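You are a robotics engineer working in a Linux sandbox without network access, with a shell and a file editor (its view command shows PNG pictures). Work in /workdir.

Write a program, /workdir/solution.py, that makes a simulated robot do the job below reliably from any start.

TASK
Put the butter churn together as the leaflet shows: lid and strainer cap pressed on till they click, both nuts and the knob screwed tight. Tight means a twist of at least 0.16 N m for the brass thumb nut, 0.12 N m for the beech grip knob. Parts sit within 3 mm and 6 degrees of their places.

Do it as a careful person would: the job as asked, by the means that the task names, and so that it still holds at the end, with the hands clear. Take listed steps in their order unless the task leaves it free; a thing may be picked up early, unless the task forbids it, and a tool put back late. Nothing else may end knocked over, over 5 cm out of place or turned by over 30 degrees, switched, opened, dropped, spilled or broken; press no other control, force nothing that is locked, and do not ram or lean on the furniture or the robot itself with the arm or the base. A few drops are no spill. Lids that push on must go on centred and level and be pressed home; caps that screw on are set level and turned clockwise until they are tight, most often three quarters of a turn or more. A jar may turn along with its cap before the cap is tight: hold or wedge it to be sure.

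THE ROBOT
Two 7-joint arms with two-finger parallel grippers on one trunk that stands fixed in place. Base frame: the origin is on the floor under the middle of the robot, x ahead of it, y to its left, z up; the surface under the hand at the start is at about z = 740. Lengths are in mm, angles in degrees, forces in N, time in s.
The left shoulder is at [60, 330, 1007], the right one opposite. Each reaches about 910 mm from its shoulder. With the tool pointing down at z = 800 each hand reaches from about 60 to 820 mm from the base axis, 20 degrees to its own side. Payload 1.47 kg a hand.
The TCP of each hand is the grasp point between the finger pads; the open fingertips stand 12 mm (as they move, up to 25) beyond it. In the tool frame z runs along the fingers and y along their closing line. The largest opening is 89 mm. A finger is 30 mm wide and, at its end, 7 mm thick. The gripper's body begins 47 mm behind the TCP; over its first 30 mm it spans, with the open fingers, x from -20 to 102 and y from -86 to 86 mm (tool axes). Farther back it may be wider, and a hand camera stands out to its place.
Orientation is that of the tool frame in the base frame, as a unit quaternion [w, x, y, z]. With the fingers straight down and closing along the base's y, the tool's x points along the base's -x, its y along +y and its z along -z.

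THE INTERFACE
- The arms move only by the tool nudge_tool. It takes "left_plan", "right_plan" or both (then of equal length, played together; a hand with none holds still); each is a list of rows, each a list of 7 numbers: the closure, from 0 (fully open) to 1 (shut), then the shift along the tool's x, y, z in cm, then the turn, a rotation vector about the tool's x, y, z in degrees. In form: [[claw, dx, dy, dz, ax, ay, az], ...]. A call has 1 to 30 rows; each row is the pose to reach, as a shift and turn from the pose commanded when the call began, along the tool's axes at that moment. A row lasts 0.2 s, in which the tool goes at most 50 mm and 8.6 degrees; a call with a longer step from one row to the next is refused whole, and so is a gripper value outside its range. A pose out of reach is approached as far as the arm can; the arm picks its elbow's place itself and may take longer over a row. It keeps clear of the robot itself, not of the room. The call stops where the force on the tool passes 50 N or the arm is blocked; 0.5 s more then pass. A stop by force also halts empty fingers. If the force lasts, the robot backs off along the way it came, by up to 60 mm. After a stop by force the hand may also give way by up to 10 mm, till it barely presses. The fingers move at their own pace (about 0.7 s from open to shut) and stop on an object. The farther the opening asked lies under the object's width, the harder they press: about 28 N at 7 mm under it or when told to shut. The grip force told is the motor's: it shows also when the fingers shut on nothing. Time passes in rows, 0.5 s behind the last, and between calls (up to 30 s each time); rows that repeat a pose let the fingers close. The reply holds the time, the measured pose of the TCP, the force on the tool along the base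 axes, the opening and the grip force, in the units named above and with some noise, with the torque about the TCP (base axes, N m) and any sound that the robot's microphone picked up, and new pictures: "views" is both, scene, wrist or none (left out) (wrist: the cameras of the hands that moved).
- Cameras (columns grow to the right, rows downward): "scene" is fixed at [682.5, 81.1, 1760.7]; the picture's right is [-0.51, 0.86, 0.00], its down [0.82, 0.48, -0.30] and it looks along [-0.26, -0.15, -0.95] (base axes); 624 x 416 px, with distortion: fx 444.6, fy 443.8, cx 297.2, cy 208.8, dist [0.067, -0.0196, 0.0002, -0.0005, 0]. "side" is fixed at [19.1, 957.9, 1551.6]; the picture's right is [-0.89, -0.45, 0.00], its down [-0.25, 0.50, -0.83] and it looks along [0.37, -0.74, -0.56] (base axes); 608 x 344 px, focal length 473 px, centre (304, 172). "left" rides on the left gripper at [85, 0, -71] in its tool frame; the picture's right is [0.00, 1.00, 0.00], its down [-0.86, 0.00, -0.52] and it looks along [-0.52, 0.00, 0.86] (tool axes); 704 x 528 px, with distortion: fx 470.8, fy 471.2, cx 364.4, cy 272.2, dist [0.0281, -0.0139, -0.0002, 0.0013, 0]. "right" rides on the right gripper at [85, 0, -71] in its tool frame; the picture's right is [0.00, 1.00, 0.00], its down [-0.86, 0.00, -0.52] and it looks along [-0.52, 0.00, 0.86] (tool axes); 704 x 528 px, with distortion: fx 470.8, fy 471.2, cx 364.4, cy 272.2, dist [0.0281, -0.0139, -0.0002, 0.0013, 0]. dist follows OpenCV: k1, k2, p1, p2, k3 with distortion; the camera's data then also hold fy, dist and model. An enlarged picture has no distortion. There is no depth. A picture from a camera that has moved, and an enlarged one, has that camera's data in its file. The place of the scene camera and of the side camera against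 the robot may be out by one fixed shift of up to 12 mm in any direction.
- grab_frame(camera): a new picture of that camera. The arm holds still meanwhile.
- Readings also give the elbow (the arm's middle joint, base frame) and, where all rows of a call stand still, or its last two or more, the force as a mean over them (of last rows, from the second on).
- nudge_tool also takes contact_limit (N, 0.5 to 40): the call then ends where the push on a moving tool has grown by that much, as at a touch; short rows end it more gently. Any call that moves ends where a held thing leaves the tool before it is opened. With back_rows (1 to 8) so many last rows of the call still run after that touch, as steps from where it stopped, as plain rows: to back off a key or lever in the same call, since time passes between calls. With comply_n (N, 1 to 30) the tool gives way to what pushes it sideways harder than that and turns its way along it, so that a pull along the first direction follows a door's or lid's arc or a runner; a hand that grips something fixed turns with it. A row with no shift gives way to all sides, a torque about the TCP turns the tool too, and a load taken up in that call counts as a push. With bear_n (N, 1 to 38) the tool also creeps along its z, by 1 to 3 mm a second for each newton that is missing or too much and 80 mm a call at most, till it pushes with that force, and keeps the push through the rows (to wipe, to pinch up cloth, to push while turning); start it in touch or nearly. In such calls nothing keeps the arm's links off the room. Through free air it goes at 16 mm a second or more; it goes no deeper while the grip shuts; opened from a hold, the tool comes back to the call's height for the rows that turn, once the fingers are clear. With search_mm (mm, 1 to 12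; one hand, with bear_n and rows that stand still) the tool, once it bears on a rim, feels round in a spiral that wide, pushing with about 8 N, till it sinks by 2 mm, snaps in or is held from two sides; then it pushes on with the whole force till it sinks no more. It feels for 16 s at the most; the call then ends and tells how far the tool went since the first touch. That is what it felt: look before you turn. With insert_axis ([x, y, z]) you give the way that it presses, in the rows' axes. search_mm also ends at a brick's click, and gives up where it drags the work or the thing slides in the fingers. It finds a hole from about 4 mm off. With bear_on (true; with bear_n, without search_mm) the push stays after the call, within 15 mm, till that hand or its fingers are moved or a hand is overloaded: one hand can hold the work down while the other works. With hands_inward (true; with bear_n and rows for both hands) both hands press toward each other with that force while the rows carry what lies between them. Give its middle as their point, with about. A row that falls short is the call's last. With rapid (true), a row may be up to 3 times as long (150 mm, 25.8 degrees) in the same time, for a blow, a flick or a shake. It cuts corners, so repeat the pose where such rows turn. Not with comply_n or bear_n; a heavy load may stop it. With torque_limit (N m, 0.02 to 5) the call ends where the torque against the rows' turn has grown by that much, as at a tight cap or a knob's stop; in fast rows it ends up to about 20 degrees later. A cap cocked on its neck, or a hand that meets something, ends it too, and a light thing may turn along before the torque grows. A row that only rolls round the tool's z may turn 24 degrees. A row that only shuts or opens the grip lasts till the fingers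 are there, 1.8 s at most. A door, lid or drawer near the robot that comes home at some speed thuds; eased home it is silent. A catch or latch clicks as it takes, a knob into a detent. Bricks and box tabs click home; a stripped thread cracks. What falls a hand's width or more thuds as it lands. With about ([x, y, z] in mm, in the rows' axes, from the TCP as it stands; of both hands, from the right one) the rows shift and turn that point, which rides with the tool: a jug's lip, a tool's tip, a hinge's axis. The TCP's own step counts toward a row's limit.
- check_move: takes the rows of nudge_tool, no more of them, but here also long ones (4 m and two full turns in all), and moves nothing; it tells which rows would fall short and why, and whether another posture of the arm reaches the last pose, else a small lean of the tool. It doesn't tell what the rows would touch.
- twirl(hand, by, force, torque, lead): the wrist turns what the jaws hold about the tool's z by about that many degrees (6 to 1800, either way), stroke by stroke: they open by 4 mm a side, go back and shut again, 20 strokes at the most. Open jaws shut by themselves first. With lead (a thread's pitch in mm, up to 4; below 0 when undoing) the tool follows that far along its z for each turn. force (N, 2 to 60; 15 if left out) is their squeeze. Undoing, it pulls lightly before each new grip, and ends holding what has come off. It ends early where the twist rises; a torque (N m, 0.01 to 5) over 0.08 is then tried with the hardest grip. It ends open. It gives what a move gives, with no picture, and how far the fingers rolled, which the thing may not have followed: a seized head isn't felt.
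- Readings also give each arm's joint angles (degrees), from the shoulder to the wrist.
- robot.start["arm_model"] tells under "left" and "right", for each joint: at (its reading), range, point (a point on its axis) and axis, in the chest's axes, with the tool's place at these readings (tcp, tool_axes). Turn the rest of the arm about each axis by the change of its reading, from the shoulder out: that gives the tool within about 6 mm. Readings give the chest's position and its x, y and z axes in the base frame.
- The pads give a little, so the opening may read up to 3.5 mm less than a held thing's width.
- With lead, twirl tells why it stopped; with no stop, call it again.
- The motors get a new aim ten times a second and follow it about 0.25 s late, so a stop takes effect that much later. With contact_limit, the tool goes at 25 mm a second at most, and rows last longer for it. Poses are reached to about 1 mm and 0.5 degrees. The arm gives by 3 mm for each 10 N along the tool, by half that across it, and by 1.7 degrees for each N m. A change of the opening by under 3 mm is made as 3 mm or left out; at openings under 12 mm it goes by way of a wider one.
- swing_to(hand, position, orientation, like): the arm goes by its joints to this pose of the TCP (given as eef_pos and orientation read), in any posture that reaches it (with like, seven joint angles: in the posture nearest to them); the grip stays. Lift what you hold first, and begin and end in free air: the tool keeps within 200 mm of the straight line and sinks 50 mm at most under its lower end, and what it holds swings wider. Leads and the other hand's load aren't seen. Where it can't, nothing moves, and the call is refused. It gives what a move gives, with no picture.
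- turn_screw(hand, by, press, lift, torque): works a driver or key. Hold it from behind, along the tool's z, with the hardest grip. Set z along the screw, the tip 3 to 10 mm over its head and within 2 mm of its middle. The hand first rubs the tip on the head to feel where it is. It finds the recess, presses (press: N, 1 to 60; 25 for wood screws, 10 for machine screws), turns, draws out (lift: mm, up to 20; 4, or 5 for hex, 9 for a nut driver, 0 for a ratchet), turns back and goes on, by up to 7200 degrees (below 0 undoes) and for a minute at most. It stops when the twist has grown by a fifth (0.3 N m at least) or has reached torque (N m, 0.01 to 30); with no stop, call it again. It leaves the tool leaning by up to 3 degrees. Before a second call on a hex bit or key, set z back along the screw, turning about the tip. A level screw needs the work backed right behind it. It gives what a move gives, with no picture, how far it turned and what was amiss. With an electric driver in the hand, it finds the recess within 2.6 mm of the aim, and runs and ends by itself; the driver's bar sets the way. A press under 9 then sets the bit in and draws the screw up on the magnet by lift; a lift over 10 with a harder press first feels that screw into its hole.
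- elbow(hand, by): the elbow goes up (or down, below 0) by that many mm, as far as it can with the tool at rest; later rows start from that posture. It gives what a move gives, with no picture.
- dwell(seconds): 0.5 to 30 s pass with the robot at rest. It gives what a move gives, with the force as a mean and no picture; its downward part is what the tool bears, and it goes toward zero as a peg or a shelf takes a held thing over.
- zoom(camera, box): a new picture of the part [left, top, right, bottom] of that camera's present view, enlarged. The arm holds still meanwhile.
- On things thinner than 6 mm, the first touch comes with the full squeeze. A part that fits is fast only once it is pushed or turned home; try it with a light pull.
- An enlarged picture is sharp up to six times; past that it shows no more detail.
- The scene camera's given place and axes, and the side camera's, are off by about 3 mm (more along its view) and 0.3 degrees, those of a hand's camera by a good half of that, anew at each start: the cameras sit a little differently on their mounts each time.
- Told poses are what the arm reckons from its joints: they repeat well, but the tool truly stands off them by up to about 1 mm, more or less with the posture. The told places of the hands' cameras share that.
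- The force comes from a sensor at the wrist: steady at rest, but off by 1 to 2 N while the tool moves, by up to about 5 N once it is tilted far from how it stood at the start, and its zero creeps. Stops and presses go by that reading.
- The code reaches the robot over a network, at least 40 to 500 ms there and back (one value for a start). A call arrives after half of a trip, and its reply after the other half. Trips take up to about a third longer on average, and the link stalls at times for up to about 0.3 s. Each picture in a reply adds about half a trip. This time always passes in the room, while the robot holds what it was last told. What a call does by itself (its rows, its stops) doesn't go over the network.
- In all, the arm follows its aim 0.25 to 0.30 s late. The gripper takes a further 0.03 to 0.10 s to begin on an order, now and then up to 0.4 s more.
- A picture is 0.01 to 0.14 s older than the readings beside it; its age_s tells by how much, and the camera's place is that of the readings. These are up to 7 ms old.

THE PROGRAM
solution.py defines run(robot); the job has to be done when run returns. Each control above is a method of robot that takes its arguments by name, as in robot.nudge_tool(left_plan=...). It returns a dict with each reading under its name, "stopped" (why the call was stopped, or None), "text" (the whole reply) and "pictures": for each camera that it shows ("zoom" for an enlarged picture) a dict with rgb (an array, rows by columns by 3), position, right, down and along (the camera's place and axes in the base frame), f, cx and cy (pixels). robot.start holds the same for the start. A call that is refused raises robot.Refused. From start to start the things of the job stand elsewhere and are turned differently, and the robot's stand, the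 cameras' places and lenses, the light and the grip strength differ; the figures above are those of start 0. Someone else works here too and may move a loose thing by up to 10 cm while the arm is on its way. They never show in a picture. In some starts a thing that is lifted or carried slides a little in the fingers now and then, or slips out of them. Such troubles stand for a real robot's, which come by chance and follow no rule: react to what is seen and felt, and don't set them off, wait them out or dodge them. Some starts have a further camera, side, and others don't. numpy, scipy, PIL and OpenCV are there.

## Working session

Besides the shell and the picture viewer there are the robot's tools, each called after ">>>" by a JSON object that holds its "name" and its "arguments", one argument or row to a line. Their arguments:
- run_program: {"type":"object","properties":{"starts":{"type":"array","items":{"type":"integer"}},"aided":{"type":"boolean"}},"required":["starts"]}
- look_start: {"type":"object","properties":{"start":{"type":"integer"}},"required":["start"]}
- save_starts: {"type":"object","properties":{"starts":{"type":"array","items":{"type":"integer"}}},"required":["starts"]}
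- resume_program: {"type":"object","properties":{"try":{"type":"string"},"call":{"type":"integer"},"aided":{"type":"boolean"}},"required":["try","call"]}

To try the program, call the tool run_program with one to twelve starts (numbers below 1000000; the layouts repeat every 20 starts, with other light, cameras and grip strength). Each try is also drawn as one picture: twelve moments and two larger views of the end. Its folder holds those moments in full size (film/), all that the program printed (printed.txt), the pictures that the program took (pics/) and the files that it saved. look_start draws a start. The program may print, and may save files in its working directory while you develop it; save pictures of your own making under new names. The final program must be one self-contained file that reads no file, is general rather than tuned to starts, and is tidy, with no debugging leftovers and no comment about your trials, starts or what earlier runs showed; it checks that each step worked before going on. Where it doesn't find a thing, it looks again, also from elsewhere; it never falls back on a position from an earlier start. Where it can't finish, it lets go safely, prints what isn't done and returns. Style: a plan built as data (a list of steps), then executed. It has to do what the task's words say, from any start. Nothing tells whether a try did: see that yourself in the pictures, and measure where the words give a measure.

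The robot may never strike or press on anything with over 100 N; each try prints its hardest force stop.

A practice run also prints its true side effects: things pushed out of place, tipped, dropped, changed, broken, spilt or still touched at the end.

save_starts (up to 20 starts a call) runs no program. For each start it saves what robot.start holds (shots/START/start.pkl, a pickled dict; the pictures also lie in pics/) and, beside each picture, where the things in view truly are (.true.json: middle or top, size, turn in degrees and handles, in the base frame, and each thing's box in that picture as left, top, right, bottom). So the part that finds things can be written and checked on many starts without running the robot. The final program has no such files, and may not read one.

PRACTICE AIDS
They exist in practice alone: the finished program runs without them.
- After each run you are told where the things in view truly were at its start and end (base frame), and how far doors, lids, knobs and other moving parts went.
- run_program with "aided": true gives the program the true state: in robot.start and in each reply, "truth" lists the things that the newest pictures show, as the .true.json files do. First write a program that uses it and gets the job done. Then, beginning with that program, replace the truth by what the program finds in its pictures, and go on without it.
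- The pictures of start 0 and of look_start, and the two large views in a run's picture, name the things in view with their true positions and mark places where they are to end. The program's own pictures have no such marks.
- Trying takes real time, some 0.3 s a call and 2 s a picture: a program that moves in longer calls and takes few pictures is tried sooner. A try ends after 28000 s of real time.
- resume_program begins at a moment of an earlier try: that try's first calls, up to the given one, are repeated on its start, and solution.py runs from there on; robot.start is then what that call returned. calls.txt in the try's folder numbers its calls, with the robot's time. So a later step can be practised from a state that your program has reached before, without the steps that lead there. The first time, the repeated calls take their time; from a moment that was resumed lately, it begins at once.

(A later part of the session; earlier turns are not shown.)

```bash
cd /workdir && ./lg 035_start114 | awk '/STEP put_on \(.strainer/{p=1} p' | grep -E "lid|STEP|hold|lower" | cut -c1-140 | head -14;  ./lg 035_start115 | awk '/STEP put_on \(.strainer/{p=1} p' | grep -E "lid|STEP|hold|lower|touch" | cut -c1-140 | head -32; ./lg 035_start114 | grep -E "torque_limit|hold_churn" | cut -c1-170 | head
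```

```text
 587 983 STEP put_on ('strainer cap',)
 602 1011 sight lid 0.90 [540. 23. 871. -91.9 0.2] TRUE [539.2 23.5 870. -92. 0. ]
 606 1018 lower_onto ('strainer cap', True, 'off', ([-0.3, -0.4, -0.2]), ([505. , 37.9, 918.6, 282.8, -0.1]), ([-0.5, -0.5, 0.6]))
 610 1023 sight lid 0.86 [540. 23.1 870.9 -91.6 0.2] TRUE [539.2 23.5 870. -92. 0. ]
 612 1026 STEP press_home ('strainer cap', 0, 16, 385)
 629 1049 sight lid 0.83 [540.2 23.1 870.8 -84.8 0.2] TRUE [539.2 23.5 870. -92. 0. ]
 639 1063 STEP press_home ('strainer cap', 0, 16, 385)
 645 1074 sight lid 0.82 [539.7 23.3 870.8 -92.3 0.2] TRUE [539.2 23.5 870. -92. 0. ]
 647 1077 STEP put_on ('knob',)
 667 1115 STEP put_on ('knob',)
 685 1149 sight lid 0.82 [540.3 22.7 870.9 -91.7 0.2] TRUE [539.2 23.5 870. -92. 0. ]
 689 1156 lower_onto ('knob', True, 'off', ([0.8, 1. , 5.8]), ([554.1, 56.5, 947.4, 268.6, -0.4]), ([-1.4, -0.2, 0. ]))
 693 1161 sight lid 0.90 [540.7 23.8 870.9 -99.5 0.2] TRUE [540.3 24.5 870. -93. 0. ]
 702 1174 STEP put_on ('knob',)
 404 873 STEP put_on ('strainer cap',)
 419 901 sight lid 0.88 [483.6 37.7 871. -89.8 0.3] TRUE [482. 37.5 870. -90. 0. ]
 422 910 left ['contact_limit'] touch[] [448.3 51.2 919.1 285.3 0.3] F [-0.7 -1. 0.8] w 22.9 J [21. 5. 15. 120. -2. 56. 142.]
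 423 910 lower_onto ('strainer cap', True, 'off', ([0.1, -0.5, 0.6]), ([448.2, 51.2, 919.2, 285.2, 0.3]), ([-0.7, -1. , 0.8]))
 427 916 sight lid 0.89 [483.4 37.6 871. -89.9 0.3] TRUE [482. 37.5 870. -90. 0. ]
 429 919 STEP press_home ('strainer cap', 0, 16, 385)
 432 928 left ['contact_limit'] touch[] [448.3 51.6 929.1 295.1 -0.1] F [-0.5 -0.6 0.7] w 0.0 J [21. 4. 14. 119. -1. 57. 152.]
 442 942 sight lid 0.83 [483.5 37.3 870.9 -97.3 0.3] TRUE [483. 37.5 870. -90. 0. ]
 451 957 STEP press_home ('strainer cap', 0, 16, 385)
 454 966 left ['contact_limit'] touch[] [450.1 55.4 927.6 287.8 0.1] F [-0.8 -0.6 0.6] w 0.0 J [21. 4. 14. 119. -1. 57. 144.]
 457 969 sight lid 0.87 [483.6 37.5 871.1 -89.7 0.3] TRUE [483. 37.5 870. -90. 0. ]
 459 973 STEP put_on ('knob',)
 474 1004 sight lid 0.84 [483.5 37.4 871.1 -96.8 0.3] TRUE [483. 37.5 870. -90. 0. ]
 477 1011 left ['contact_limit'] touch[] [500.1 68.9 956.8 263.1 0.1] F [-1.1 -0.5 0.6] w 29.7 J [20. 9. 11. 108. -2. 63. 115.]
 479 1021 lower_onto ('knob', True, 'off', ([-1.6, -1.8, 5.2]), ([497.3, 67.5, 948.3, 263.3, 0.1]), ([-0.5, -0.5, 1. ]))
 483 1026 sight lid 0.86 [484.3 38.1 871.3 -96.5 0.3] TRUE [483. 38.5 870. -90. 0. ]
 492 1042 STEP put_on ('knob',)
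 507 1074 sight lid 0.72 [483.9 46.3 871.1 -87.7 0.3] TRUE [482.9 46.5 870. -89. 0. ]
 510 1082 left ['contact_limit'] touch[] [495. 79.5 949. 272.6 4.1] F [-1.3 -0.7 0.4] w 29.7 J [22. 9. 10. 109. -5. 65. 127.]
 511 1082 lower_onto ('knob', True, 'off', ([-0.1, 0.4, 6.1]), ([494.7, 79.5, 948.7, 272.7, 4.1]), ([-1.3, -0.7, 0.4]))
 515 1089 sight lid 0.87 [483.6 46.7 871.2 -87.9 0.3] TRUE [482.9 46.5 870. -89. 0. ]
 517 1092 STEP screw_tight ('knob', 41, 0.12)
 524 1108 sight lid 0.72 [482.8 48.9 871.2 -88.2 0.3] TRUE [482.9 46.5 870. -89. 0. ]
 527 1120 hold_churn (70.4, ([0.4, 2.2, 2.4]), ([121., -72., -100., 131., 47., 29., -134.]))
 530 1126 sight lid 0.90 [483.6 46.5 871.2 -96.1 0.3] TRUE [482.9 46.5 870. -89. 0. ]
 542 1150 STEP screw_tight ('knob', 41, 0.12)
 547 1163 sight lid 0.66 [482.8 48.8 871. -88.4 0.3] TRUE [482.9 46.5 870. -89. 0. ]
 550 1172 hold_churn (70.0, ([0.7, 1.8, 2.4]), ([120., -78., -99., 132., 38., 25., -127.]))
 553 1178 sight lid 0.90 [483.7 46.7 871. -88.3 0.3] TRUE [482.9 46.5 870. -89. 0. ]
 601 1299 sight lid 0.89 [483.6 46.9 871.1 -95.4 0.3] TRUE [482.9 47.5 870. -89. 0. ]
 613 1323 STEP screw_tight ('knob', 41, 0.12)
 618 1335 sight lid 0.65 [482.5 49.6 871.1 -88.3 0.3] TRUE [482.9 47.5 870. -89. 0. ]
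 272 455 hold_churn (5.8, ([-0.4, -0.8, 0.4]), ([38., 16., -26., 115., 64., 59., 64.]))
 281 473 right ['torque_limit'] the torque grew by the amoun [] [513.4 -28.4 986.9 -225.7 0. ] F [-0.7 -2.3 0.5] w 22.3 J [24. 14. 11. 97. -3. 70. 81.]
 329 546 right ['torque_limit'] the torque grew by the amount [] [513.3 -27.7 986.9 -46.5 0.4] F [-0.4 -0.3 0.4] w 22.3 J [10. 15. 27. 97. -7. 70. -95.]
 373 605 right ['torque_limit'] the torque grew by the amount [] [512.4 -27.3 986.7 -47.2 0.2] F [0. 0.6 0.5] w 22.7 J [10. 15. 27. 97. -7. 70. -94.]
 425 692 right ['torque_limit'] the torque grew by the amoun [] [511.9 -27.6 986.6 -227.8 -0.5] F [-0.9 0.4 0.4] w 22.3 J [26. 13. 9. 97. -2. 69. 83.]
 469 754 right ['torque_limit'] the torque grew by the amoun [] [512. -27.3 986.9 -147. 0.1] F [-0.4 0.6 0.3] w 22.3 J [19. 14. 16. 97. -3. 69. 3.]
 526 846 hold_churn (5.8, ([-0.5, -0.6, -0.1]), ([36., 18., -25., 113., 62., 61., 63.]))
 563 947 right ['torque_limit'] the torque grew by the amount [] [561.1 -30.7 988.1 -72.8 0.1] F [2. -0.5 0.6] w 22.7 J [8. 23. 28. 86. -11. 73. -69.]
```

```bash
cd /workdir; cat build.sh; wc -l src/*
```

```text
#!/bin/bash
# usage: build.sh [dev|fast [runs/NNN_startS/state_CCCC.pkl]]
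cd /workdir
cat src/[a-y]_*.py > solution.py
if [ -n "$1" ]; then
  if [ "$1" = fast ]; then echo "_FAST=True"; else echo "_FAST=False"; fi >> solution.py
  if [ -n "$2" ]; then python3 -c "print('import pickle as _p; _STATE=_p.loads(%r)'%open('$2','rb').read())"; else echo "_STATE=None"; fi >> solution.py
  cat src/z_dev.py >> solution.py
fi
python3 -m py_compile solution.py
   48 src/a_head.py
  102 src/b_shape.py
   76 src/c_models.py
  187 src/d_vision.py
  239 src/e_hand.py
  176 src/f_parts.py
  343 src/g_job.py
   89 src/z_dev.py
 1260 total
```

```bash
cd /workdir; cat src/a_head.py src/b_shape.py src/c_models.py
```

```text
"""Puts the butter churn together in the order of its leaflet.

Parts are found by fitting their outlines to the pictures of the hand cameras. Lengths are
in mm and angles in degrees. A pose is a 4 x 4 matrix; a part's own frame has its origin in
the middle of its foot and z up.
"""
import math
from dataclasses import dataclass

import cv2
import numpy as np
from scipy.spatial import ConvexHull
from scipy.spatial.transform import Rotation

# ---------------------------------------------------------------- poses


def turned(axis, angle):
    pose = np.eye(4)
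    pose[:3, :3] = Rotation.from_euler(axis, angle, degrees=True).as_matrix()
    return pose


def frame(x=0.0, y=0.0, z=0.0, yaw=0.0):
    pose = turned('z', yaw)
    pose[:3, 3] = x, y, z
    return pose


def apply(pose, points):
    return np.asarray(points, float) @ pose[:3, :3].T + pose[:3, 3]


def yaw_of(pose):
    return math.degrees(math.atan2(pose[1, 0], pose[0, 0]))


def tilt_of(pose):
    return math.degrees(math.acos(min(1.0, pose[2, 2])))


def wrap(angle, period=360.0):
    return (angle + period / 2) % period - period / 2


inverse = np.linalg.inv
norm = np.linalg.norm

# ---------------------------------------------------------------- shapes


def circle(radius, z, at=(0, 0), sides=48):
    angles = np.arange(sides) * 2 * math.pi / sides
    radius *= 2 / (1 + math.cos(math.pi / sides))
    return np.stack([at[0] + radius * np.cos(angles), at[1] + radius * np.sin(angles),
                     np.full(sides, float(z))], axis=1)


def lathe(*profile, at=(0, 0), sides=32):
    """The corners of a round solid, from (radius, z) pairs."""
    return np.vstack([circle(radius, z, at, sides) for radius, z in profile])


def rectangle(xs, ys, z):
    return np.array([(xs[0], ys[0], z), (xs[1], ys[0], z), (xs[1], ys[1], z), (xs[0], ys[1], z)], float)


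def block(xs, ys, zs):
    return np.vstack([rectangle(xs, ys, z) for z in zs])


def square(side, z):
    return rectangle((-side / 2, side / 2), (-side / 2, side / 2), z)


def gear(z, teeth=12, root=9.6, tip=12.45):
    tooth = [(root, -1.62, z), (tip, -0.87, z), (tip, 0.87, z), (root, 1.62, z)]
    return np.vstack([apply(turned('z', k * 360 / teeth), tooth) for k in range(teeth)])


class Shape:
    """Convex solids, seen by their silhouettes, and closed lines drawn on them.

    Cores only hide what lies behind them. The shape looks the same after a turn by period
    about its z (0: after any turn). It is recognised where that share of its outline shows.
    """

    def __init__(self, solids=(), lines=(), cores=(), period=0, share=0.5, clear=False):
        self.period, self.share, self.clear = period, share, clear
        self.pieces = [*solids, *cores]
        planes, self.firsts, ends, faces, owners = [], [], [], [], []
        for index, corners in enumerate(self.pieces):
            hull = ConvexHull(corners)
            own, face = np.unique(hull.equations.round(5), axis=0, return_inverse=True)
            face = face.ravel() + sum(map(len, planes))
            self.firsts.append(face.min())
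            planes.append(own)
            for facet, neighbours in enumerate(hull.neighbors if index < len(solids) else ()):
                for opposite, other in enumerate(neighbours):
                    if face[facet] < face[other]:
                        ends.append(corners[np.delete(hull.simplices[facet], opposite)])
                        faces.append((face[facet], face[other]))
                        owners.append(index)
        for line in lines:
            line = line + (0, 0, 0.1)
            ends += list(np.stack([line, np.roll(line, 1, axis=0)], axis=1))
            faces += [(0, 0)] * len(line)
            owners += [-1] * len(line)
        self.planes = np.vstack(planes)
        self.ends, self.faces, self.owners = np.array(ends), np.array(faces), np.array(owners)
        self.corners = np.vstack([*self.pieces, *lines])
        self.middle = np.array([0, 0, (self.corners[:, 2].min() + self.corners[:, 2].max()) / 2])
        self.radius = norm(self.corners[:, :2], axis=1).max()

    def distance(self, points):
        """How near the nearest of the points comes to the shape, at the least."""
        heights = points @ self.planes[:, :3].T + self.planes[:, 3]
        return np.maximum.reduceat(heights, self.firsts, axis=1).min()

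    def hides(self, eye, points, owners=None):
        """Which points lie behind the shape, as seen from the eye (all in its own frame)."""
        if self.clear or not len(points):
            return np.zeros(len(points), bool)
        slope = (points - eye) @ self.planes[:, :3].T
        along = -(self.planes[:, :3] @ eye + self.planes[:, 3]) / np.where(slope == 0, 1e-9, slope)
        enter = np.maximum.reduceat(np.where(slope < 0, along, -np.inf), self.firsts, axis=1)
        leave = np.minimum.reduceat(np.where(slope < 0, np.inf, along), self.firsts, axis=1)
        hit = (enter < leave + 1e-4) & (enter < 1 + 1e-4) & (leave > 0)
        if owners is not None:
            hit &= np.arange(len(self.firsts)) != owners[:, None]
        return hit.any(axis=1)

    def outline(self, pose, view, count, others=()):
        """Points spread evenly over the visible edges, and the edges' directions there."""
        eye = apply(inverse(pose), view.eye)
        front = self.planes[:, :3] @ eye + self.planes[:, 3] > 0
        shown = (front[self.faces[:, 0]] != front[self.faces[:, 1]]) | (self.owners < 0)
        start, run = self.ends[shown, 0], self.ends[shown, 1] - self.ends[shown, 0]
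        length = norm(np.cross(run, start - eye), axis=1) / ((start - eye) ** 2).sum(axis=1)
        marks = (np.arange(count) + 0.5) / count * length.sum()
        edge = np.searchsorted(length.cumsum(), marks)
        points = start[edge] + run[edge] * (1 - (length.cumsum()[edge] - marks) / length[edge])[:, None]
        seen = ~self.hides(eye, points, self.owners[shown][edge])
        points, run = apply(pose, points[seen]), run[edge][seen] @ pose[:3, :3].T
        for shape, place in others:
            back = inverse(place)
            seen = ~shape.hides(apply(back, view.eye), apply(back, points))
            points, run = points[seen], run[seen]
        return points, run / norm(run, axis=1)[:, None]


STUDS = ((53.1, -24), (53.1, 24))
KNOB_STUD = (-34, 12)
STRAINER = (-14.1, -35.2)

JAR = Shape(
    [lathe((57.7, 5), (57.7, 112), sides=48)],
    [circle(50.4, 138.2), circle(48, 141.6), circle(54.9, 5.9), circle(10.8, 27.2), circle(5.1, 27.2)],
    [lathe((57.7, 112), (50.4, 142))],
    share=0.2, clear=True)
DASHER = Shape(
    [block((-37.5, 37.5), (-3, 3), (26.5, 92.7)), block((-3, 3), (-37.5, 37.5), (26.5, 92.7)),
     lathe((8.5, 24.6), (8.5, 114), (7.5, 115)), lathe((5, 115), (5, 142.6)),
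     np.vstack([square(7.07, 142.6), square(7.07, 160.3), square(3.9, 163.5)])],
    period=90, share=0.3)
LID = Shape(
    [lathe((53, 0), (53, 14.8), (52, 15.8), sides=64), lathe((13.1, 15.8), (13.1, 19.5)),
     lathe((7.65, 15.8), (7.65, 24), (6.85, 24.8), at=STRAINER),
     lathe((3, 15.8), (3, 28), (2.3, 29), at=KNOB_STUD, sides=16),
     block((40.2, 66), (6.4, 35.2), (59.3, 70.4)), block((40.2, 66), (-35.2, -6.4), (59.3, 70.4)),
     np.vstack([rectangle((40.2, 66), (-35.2, 35.2), 59.3), rectangle((40.2, 66), (-11, 11), 40.2)]),
     *[lathe((3, 70.4), (3, 90.7), (2.3, 91.7), at=stud, sides=16) for stud in STUDS]],
    [circle(5.2, 19.5)],
    [block((37, 54), (-12, 12), (15.8, 40.2))],
    period=360, share=0.35)
WASHER = Shape([lathe((11.52, 0.85), (11.52, 2.76), (10.8, 3.05))], [circle(6.25, 3.05), circle(5.54, 2.3)])
PINION = Shape([], [gear(15.8), square(7.8, 15.8)], [lathe((8.5, 0), (8.5, 15.8))], period=90)
WHEEL = Shape(
    [lathe((40.07, 4.4), (40.07, 9.2), sides=64), lathe((9, 9.2), (9, 24), (7, 26)),
     lathe((5, 26), (5, 54.5)), lathe((6.5, 54.5), (9, 57.4), (9, 66.2)),
     np.vstack([block((0, 0), (-8.2, 8.2), (60.1, 64.3)), block((52, 52), (-7.1, 7.1), (60.1, 64.3))]),
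     lathe((7.1, 60.1), (6.9, 65.6), (11.4, 93), (11.3, 100.4), (11, 107.4), at=(52, 0))],
    [circle(30.8, 9.2)],
    period=360, share=0.4)
BAR = Shape(
    [block((-13, 13), (-35, 35), (0.7, 10)), lathe((6, 10), (6, 17.3), (4.2, 19.2))],
    [circle(3.65, 10, (0, -24), 24), circle(3.65, 10, (0, 24), 24)],
    period=180)
NUT = Shape([], [circle(10.5, 17.3), circle(3.32, 17.3, sides=24)],
            [lathe((8.3, 0), (8.3, 5)), lathe((11.2, 5), (11.2, 16))])
CAP = Shape([lathe((11.53, 0), (11.53, 14.8), (11.25, 15.7))])
KNOB = Shape([lathe((9.24, 21), (14.95, 35.8), (14.95, 47.6), (13.6, 50.5), (6, 55)), lathe((9, 0), (9.2, 21))])
BLOCK = Shape([block((-39.7, 39.7), (-39.7, 39.7), (0.5, 25.7))], period=90, share=0.4)
REST = Shape([block((-24.8, 24.8), (-19.8, 19.8), (0.5, 5.7)), block((-3.8, 3.8), (-19.8, 19.8), (5.7, 13.7))],
             period=180, share=0.4)
LEAFLET = Shape([np.vstack([rectangle((-210, 210), (-96, 96), 0), rectangle((-210, 210), (30, 32), 265)])],
                [rectangle((-210, 210), (-96, -96), 0)], period=360, share=0.2)


def tip_reach(opening):
    """How far the fingertips stand beyond the TCP."""
    return float(np.interp(opening, [8, 16, 26, 36, 50, 70, 88.8], [25, 25.1, 24.9, 24.2, 22.7, 18.5, 12.2]))


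def finger_shape(opening):
    """Both fingers at this opening, in the tool's frame."""
    tip, solids, cores = tip_reach(opening) + 0.4, [], []
    for side in (-1, 1):
        face, plate, back = (side * (opening / 2 + depth) for depth in (-0.26, 3.17, 9.1))
        solids.append(np.vstack([block((-13.6, 13.6), (plate, back), (tip - 32, tip)),
                                 block((-13.45, 13.45), (face, face), (tip - 32, tip - 2.55))]))
        cores += [block((-14, 14), (plate, back + 3 * side), (tip - 32, tip - 11.5)),
                  block((-15, 15), (face - side, back + 12 * side), (tip - 70, tip - 31))]
    return Shape(solids, cores=cores, period=360, share=0.5)


def hand_points(opening):
    """Points that fill the room which the hand needs as it comes in along its fingers."""
    tip, points = tip_reach(opening), []
    for xs, across, front in (((-14, 14), opening / 2 + 14, tip), ((-20, 20), opening / 2 + 24, tip - 40),
                              ((-22, 22), 65, -36), ((20, 102), 26, -48), ((-48, 48), 48, -80)):
        spans = (xs, (-across, across), (-200, front))
        marks = [np.linspace(low, high, math.ceil((high - low) / 14) + 1) for low, high in spans]
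        points.append(np.stack(np.meshgrid(*marks), axis=-1).reshape(-1, 3))
    return np.vstack(points)
```

```bash
cd /workdir; cat src/d_vision.py
```

```text
# ---------------------------------------------------------------- vision


class View:
    """A picture without distortion, as a field of edges.

    Each pixel holds the squared colour gradient as a complex number, so that an edge counts
    the same whichever of its sides is the brighter.
    """

    COLOURS = np.array([[0.33, 0.33, 0.33], [1.2, -1.2, 0], [0, 1.2, -1.2]], np.float32)

    def __init__(self, picture):
        self.eye = np.array(picture['position'], float)
        axes = np.array([picture['right'], picture['down'], picture['along']], float)
        self.focal = picture['f']
        lens = np.array([[self.focal, 0, picture['cx']],
                         [0, picture.get('fy') or self.focal, picture['cy']], [0, 0, 1]])
        self.matrix = lens @ axes
        rgb = np.asarray(picture['rgb'], np.float32)
        if picture.get('dist') is not None:
            maps = cv2.initUndistortRectifyMap(lens, np.array(picture['dist'], float), None, lens,
                                               rgb.shape[1::-1], cv2.CV_32FC1)
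            rgb = cv2.remap(rgb, *maps, cv2.INTER_LINEAR, borderMode=cv2.BORDER_REPLICATE)
        self.rgb = rgb
        self.size = np.array(rgb.shape[1::-1])
        self.colours = np.log(rgb + 25) @ self.COLOURS.T
        self.fields = {}
        self.mask = np.ones(rgb.shape[:2], np.float32)

    def blank(self, shape, pose):
        """Leaves what this shape covers out of searches."""
        for corners in shape.pieces:
            hull = cv2.convexHull(self.project(apply(pose, corners)).clip(-1e4, 1e4).astype(np.int32))
            cv2.fillConvexPoly(self.mask, hull, 0)
            cv2.polylines(self.mask, [hull], True, 0, 11)

    def field(self, blur):
        """The edges at this blur (px), and the level at which one stands out from the grain."""
        blur = round(max(blur, 0.8), 1)
        if blur not in self.fields:
            soft = cv2.GaussianBlur(self.colours, (0, 0), blur)
            gradient = cv2.Sobel(soft, -1, 1, 0) + 1j * cv2.Sobel(soft, -1, 0, 1)
            edges = ((gradient * blur / 3.2) ** 2).sum(axis=2).astype(np.complex64)
            self.fields[blur] = edges, 6 * np.median(np.abs(edges)) + 0.04 ** 2
        return self.fields[blur]

    def project(self, points):
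        image = (np.asarray(points) - self.eye) @ self.matrix.T
        return image[..., :2] / np.maximum(image[..., 2:], 1.0)

    def scale(self, point):
        """Pixels for each mm at this point."""
        return self.focal / ((point - self.eye) @ self.matrix[2])

    def shows(self, pixels, border=3):
        return ((pixels > border) & (pixels < self.size - 1 - border)).all(axis=-1)

    def edge_points(self, shape, pose, count, others):
        """The shape's outline in the picture: points, their pixels and the normals there."""
        points, runs = shape.outline(pose, self, count, others)
        pixels = self.project(points)
        runs = self.project(points + 0.1 * runs) - pixels
        return points, pixels, runs[:, ::-1] * (1, -1) / (norm(runs, axis=1)[:, None] + 1e-9)

    def match(self, pixels, normals, reach, scale):
        """For each pixel the signed way to the likeliest edge along its normal, and its strength."""
        edges, grain = self.field(min(2.5, max(0.2 * scale, reach / 10)))
        steps = np.arange(-math.ceil(2 * reach) - 1, math.ceil(2 * reach) + 2)
        probes = (pixels[:, None] + steps[:, None] * normals[:, None]).astype(np.float32)
        found = cv2.remap(edges.view(np.float32).reshape(*edges.shape, 2), probes, None, cv2.INTER_LINEAR)
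        found = found[..., 0] + 1j * found[..., 1]
        across = (found * (normals[:, :1] - 1j * normals[:, 1:]) ** 2).real
        before, here, after = across[:, :-2], across[:, 1:-1], across[:, 2:]
        peak = (here > before) & (here >= after) & (here > 0)
        ways = steps[1:-1] + 0.5 * (after - before) / np.where(peak, 2 * here - before - after, np.inf)
        strength = peak * here / (np.abs(found[:, 1:-1]) + grain)
        best = (strength * np.abs(here) ** 0.15 * np.exp(-0.5 * (ways / reach) ** 2)).argmax(axis=1)
        rows = np.arange(len(pixels))
        return ways[rows, best], strength[rows, best]


def moved(pose, pivot, change):
    """The pose after a shift (mm) and a turn (degrees) in the pivot's frame."""
    step = np.eye(4)
    step[:3, :3] = Rotation.from_rotvec(change[3:], degrees=True).as_matrix()
    step[:3, 3] = change[:3]
    return pivot @ step @ inverse(pivot) @ pose


def fit(shape, pose, views, slack, others=(), pivot=None, reach=2.5):
    """Moves the pose till the shape's outline lies on the pictures' edges.

    slack says how far it is expected to shift and turn along the six ways of the pivot's
    frame. Gives the pose and the share of the outline that was found there.
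    """
    pivot = pose if pivot is None else pivot
    slack, change, score = np.array(slack, float), np.zeros(6), 0.0
    for reach in np.geomspace(reach, 0.3, 7):
        now = moved(pose, pivot, change)
        probes = [moved(pose, pivot, change + 0.01 * way) @ inverse(now) for way in np.diag(slack)]
        found, total = [], 0
        for view in views:
            points, pixels, normals = view.edge_points(shape, now, 500, others)
            total += len(points)
            inside = view.shows(pixels)
            if inside.sum() < 12:
                continue
            points, pixels, normals = points[inside], pixels[inside], normals[inside]
            scale = view.scale(points.mean(axis=0))
            spread = max(reach * scale, 1.2)
            ways, strength = view.match(pixels, normals, spread, scale)
            slopes = [((view.project(apply(probe, points)) - pixels) * normals).sum(axis=1) * 100
                      for probe in probes]
            found.append(np.column_stack([np.transpose(slopes) / spread, ways / spread, strength]))
        if not found:
            return pose, 0.0
        found = np.vstack(found)
        slopes, misses, strength = found[:, :6], found[:, 6], found[:, 7]
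        step, so_far = np.zeros(6), change / np.maximum(slack, 1e-9)
        for width in (1.5, 0.8, 0.5, 0.5):
            weight = 0.3 * strength / (1 + ((misses - slopes @ step) / width) ** 2) ** 2
            step = np.linalg.solve(slopes.T * weight @ slopes + np.eye(6), slopes.T * weight @ misses - so_far)
        change = change + step * slack
        score = (strength * np.exp(-0.5 * (misses - slopes @ step) ** 2)).sum() / max(len(found), 0.7 * total, 100)
    return moved(pose, pivot, change), float(score)


def grid(*spans, step):
    """Shifts along three axes, up to the given span each."""
    marks = [np.arange(-(span // step), span // step + 1) * step for span in spans]
    return np.stack(np.meshgrid(*marks), axis=-1).reshape(-1, 3)


def search(shape, view, poses, shifts, step, others=(), keep=3):
    """Tries each pose with each shift. Gives the few distinct ones that fit the edges best."""
    edges, grain = view.field(0.7 * step * view.scale(apply(poses[len(poses) // 2], shape.middle)))
    edges = np.pad(view.mask * edges / (np.abs(edges) + grain), 1)
    shifted = (shifts @ view.matrix.T).T.astype(np.float32)[:, :, None]
    hits = []
    for pose in poses:
        points, _, normals = view.edge_points(shape, pose, 120, others)
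        if len(points) < 15:
            continue
        image = ((points - view.eye) @ view.matrix.T).T.astype(np.float32)[:, None] + shifted
        columns, rows = (np.clip(image[k] / np.maximum(image[2], 1) + 1.5, 0, view.size[k] + 1).astype(int)
                         for k in (0, 1))
        scores = (edges[rows, columns] @ (normals[:, 0] - 1j * normals[:, 1]) ** 2).real / len(points)
        hits += [(scores[k], pose, shifts[k]) for k in np.argsort(-scores)[:30]]
    best, marks = [], shape.corners[::max(1, len(shape.corners) // 12)]
    for _, pose, shift in sorted(hits, key=lambda hit: -hit[0]):
        pose = frame(*shift) @ pose
        if all(norm(apply(pose, marks) - apply(other, marks), axis=1).max() > 3 * step for other in best):
            best.append(pose)
            if len(best) == keep:
                break
    return best


def scan(shape, view, height, yaws):
    """The likeliest poses of the shape anywhere on the table in this view."""
    step = float(np.clip(shape.radius / 10, 2, 5))
    half = step * round(45 / step)
    cells = grid(300, 540, 0, step=2 * half) + (560, 0, height)
    cells = cells[view.shows(view.project(cells + shape.middle), -1.3 * half)]
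    poses = [frame(*cell, yaw) for cell in cells for yaw in yaws]
    return search(shape, view, poses, grid(half, half, 0, step=step), step, keep=8)


def recognise(shape, views, guess, spans, turn, slack, others):
    """Seeks the shape within these spans (mm) and this turn about the plumb line of the guess.

    Gives the fits that were found.
    """
    step = float(np.clip(shape.radius / 25, 0.6, 4))
    turn = min(turn, shape.period / 2) if tilt_of(guess) < 10 else turn
    yaws = np.linspace(-turn, turn, 2 * math.ceil(math.radians(turn) * shape.radius / (2 * step)) + 1)
    pivot = frame(*apply(guess, shape.middle))
    poses = [moved(guess, pivot, (0, 0, 0, 0, 0, yaw)) for yaw in yaws]
    return [fit(shape, pose, views, slack, others, frame(*apply(pose, shape.middle)), 2 * step)
            for pose in search(shape, views[0], poses, grid(*spans, step=step), step, others)]


def best_fit(shape, fits):
    pose, score = max(fits, key=lambda found: found[1], default=(None, 0))
    return pose if score > shape.share else None
```

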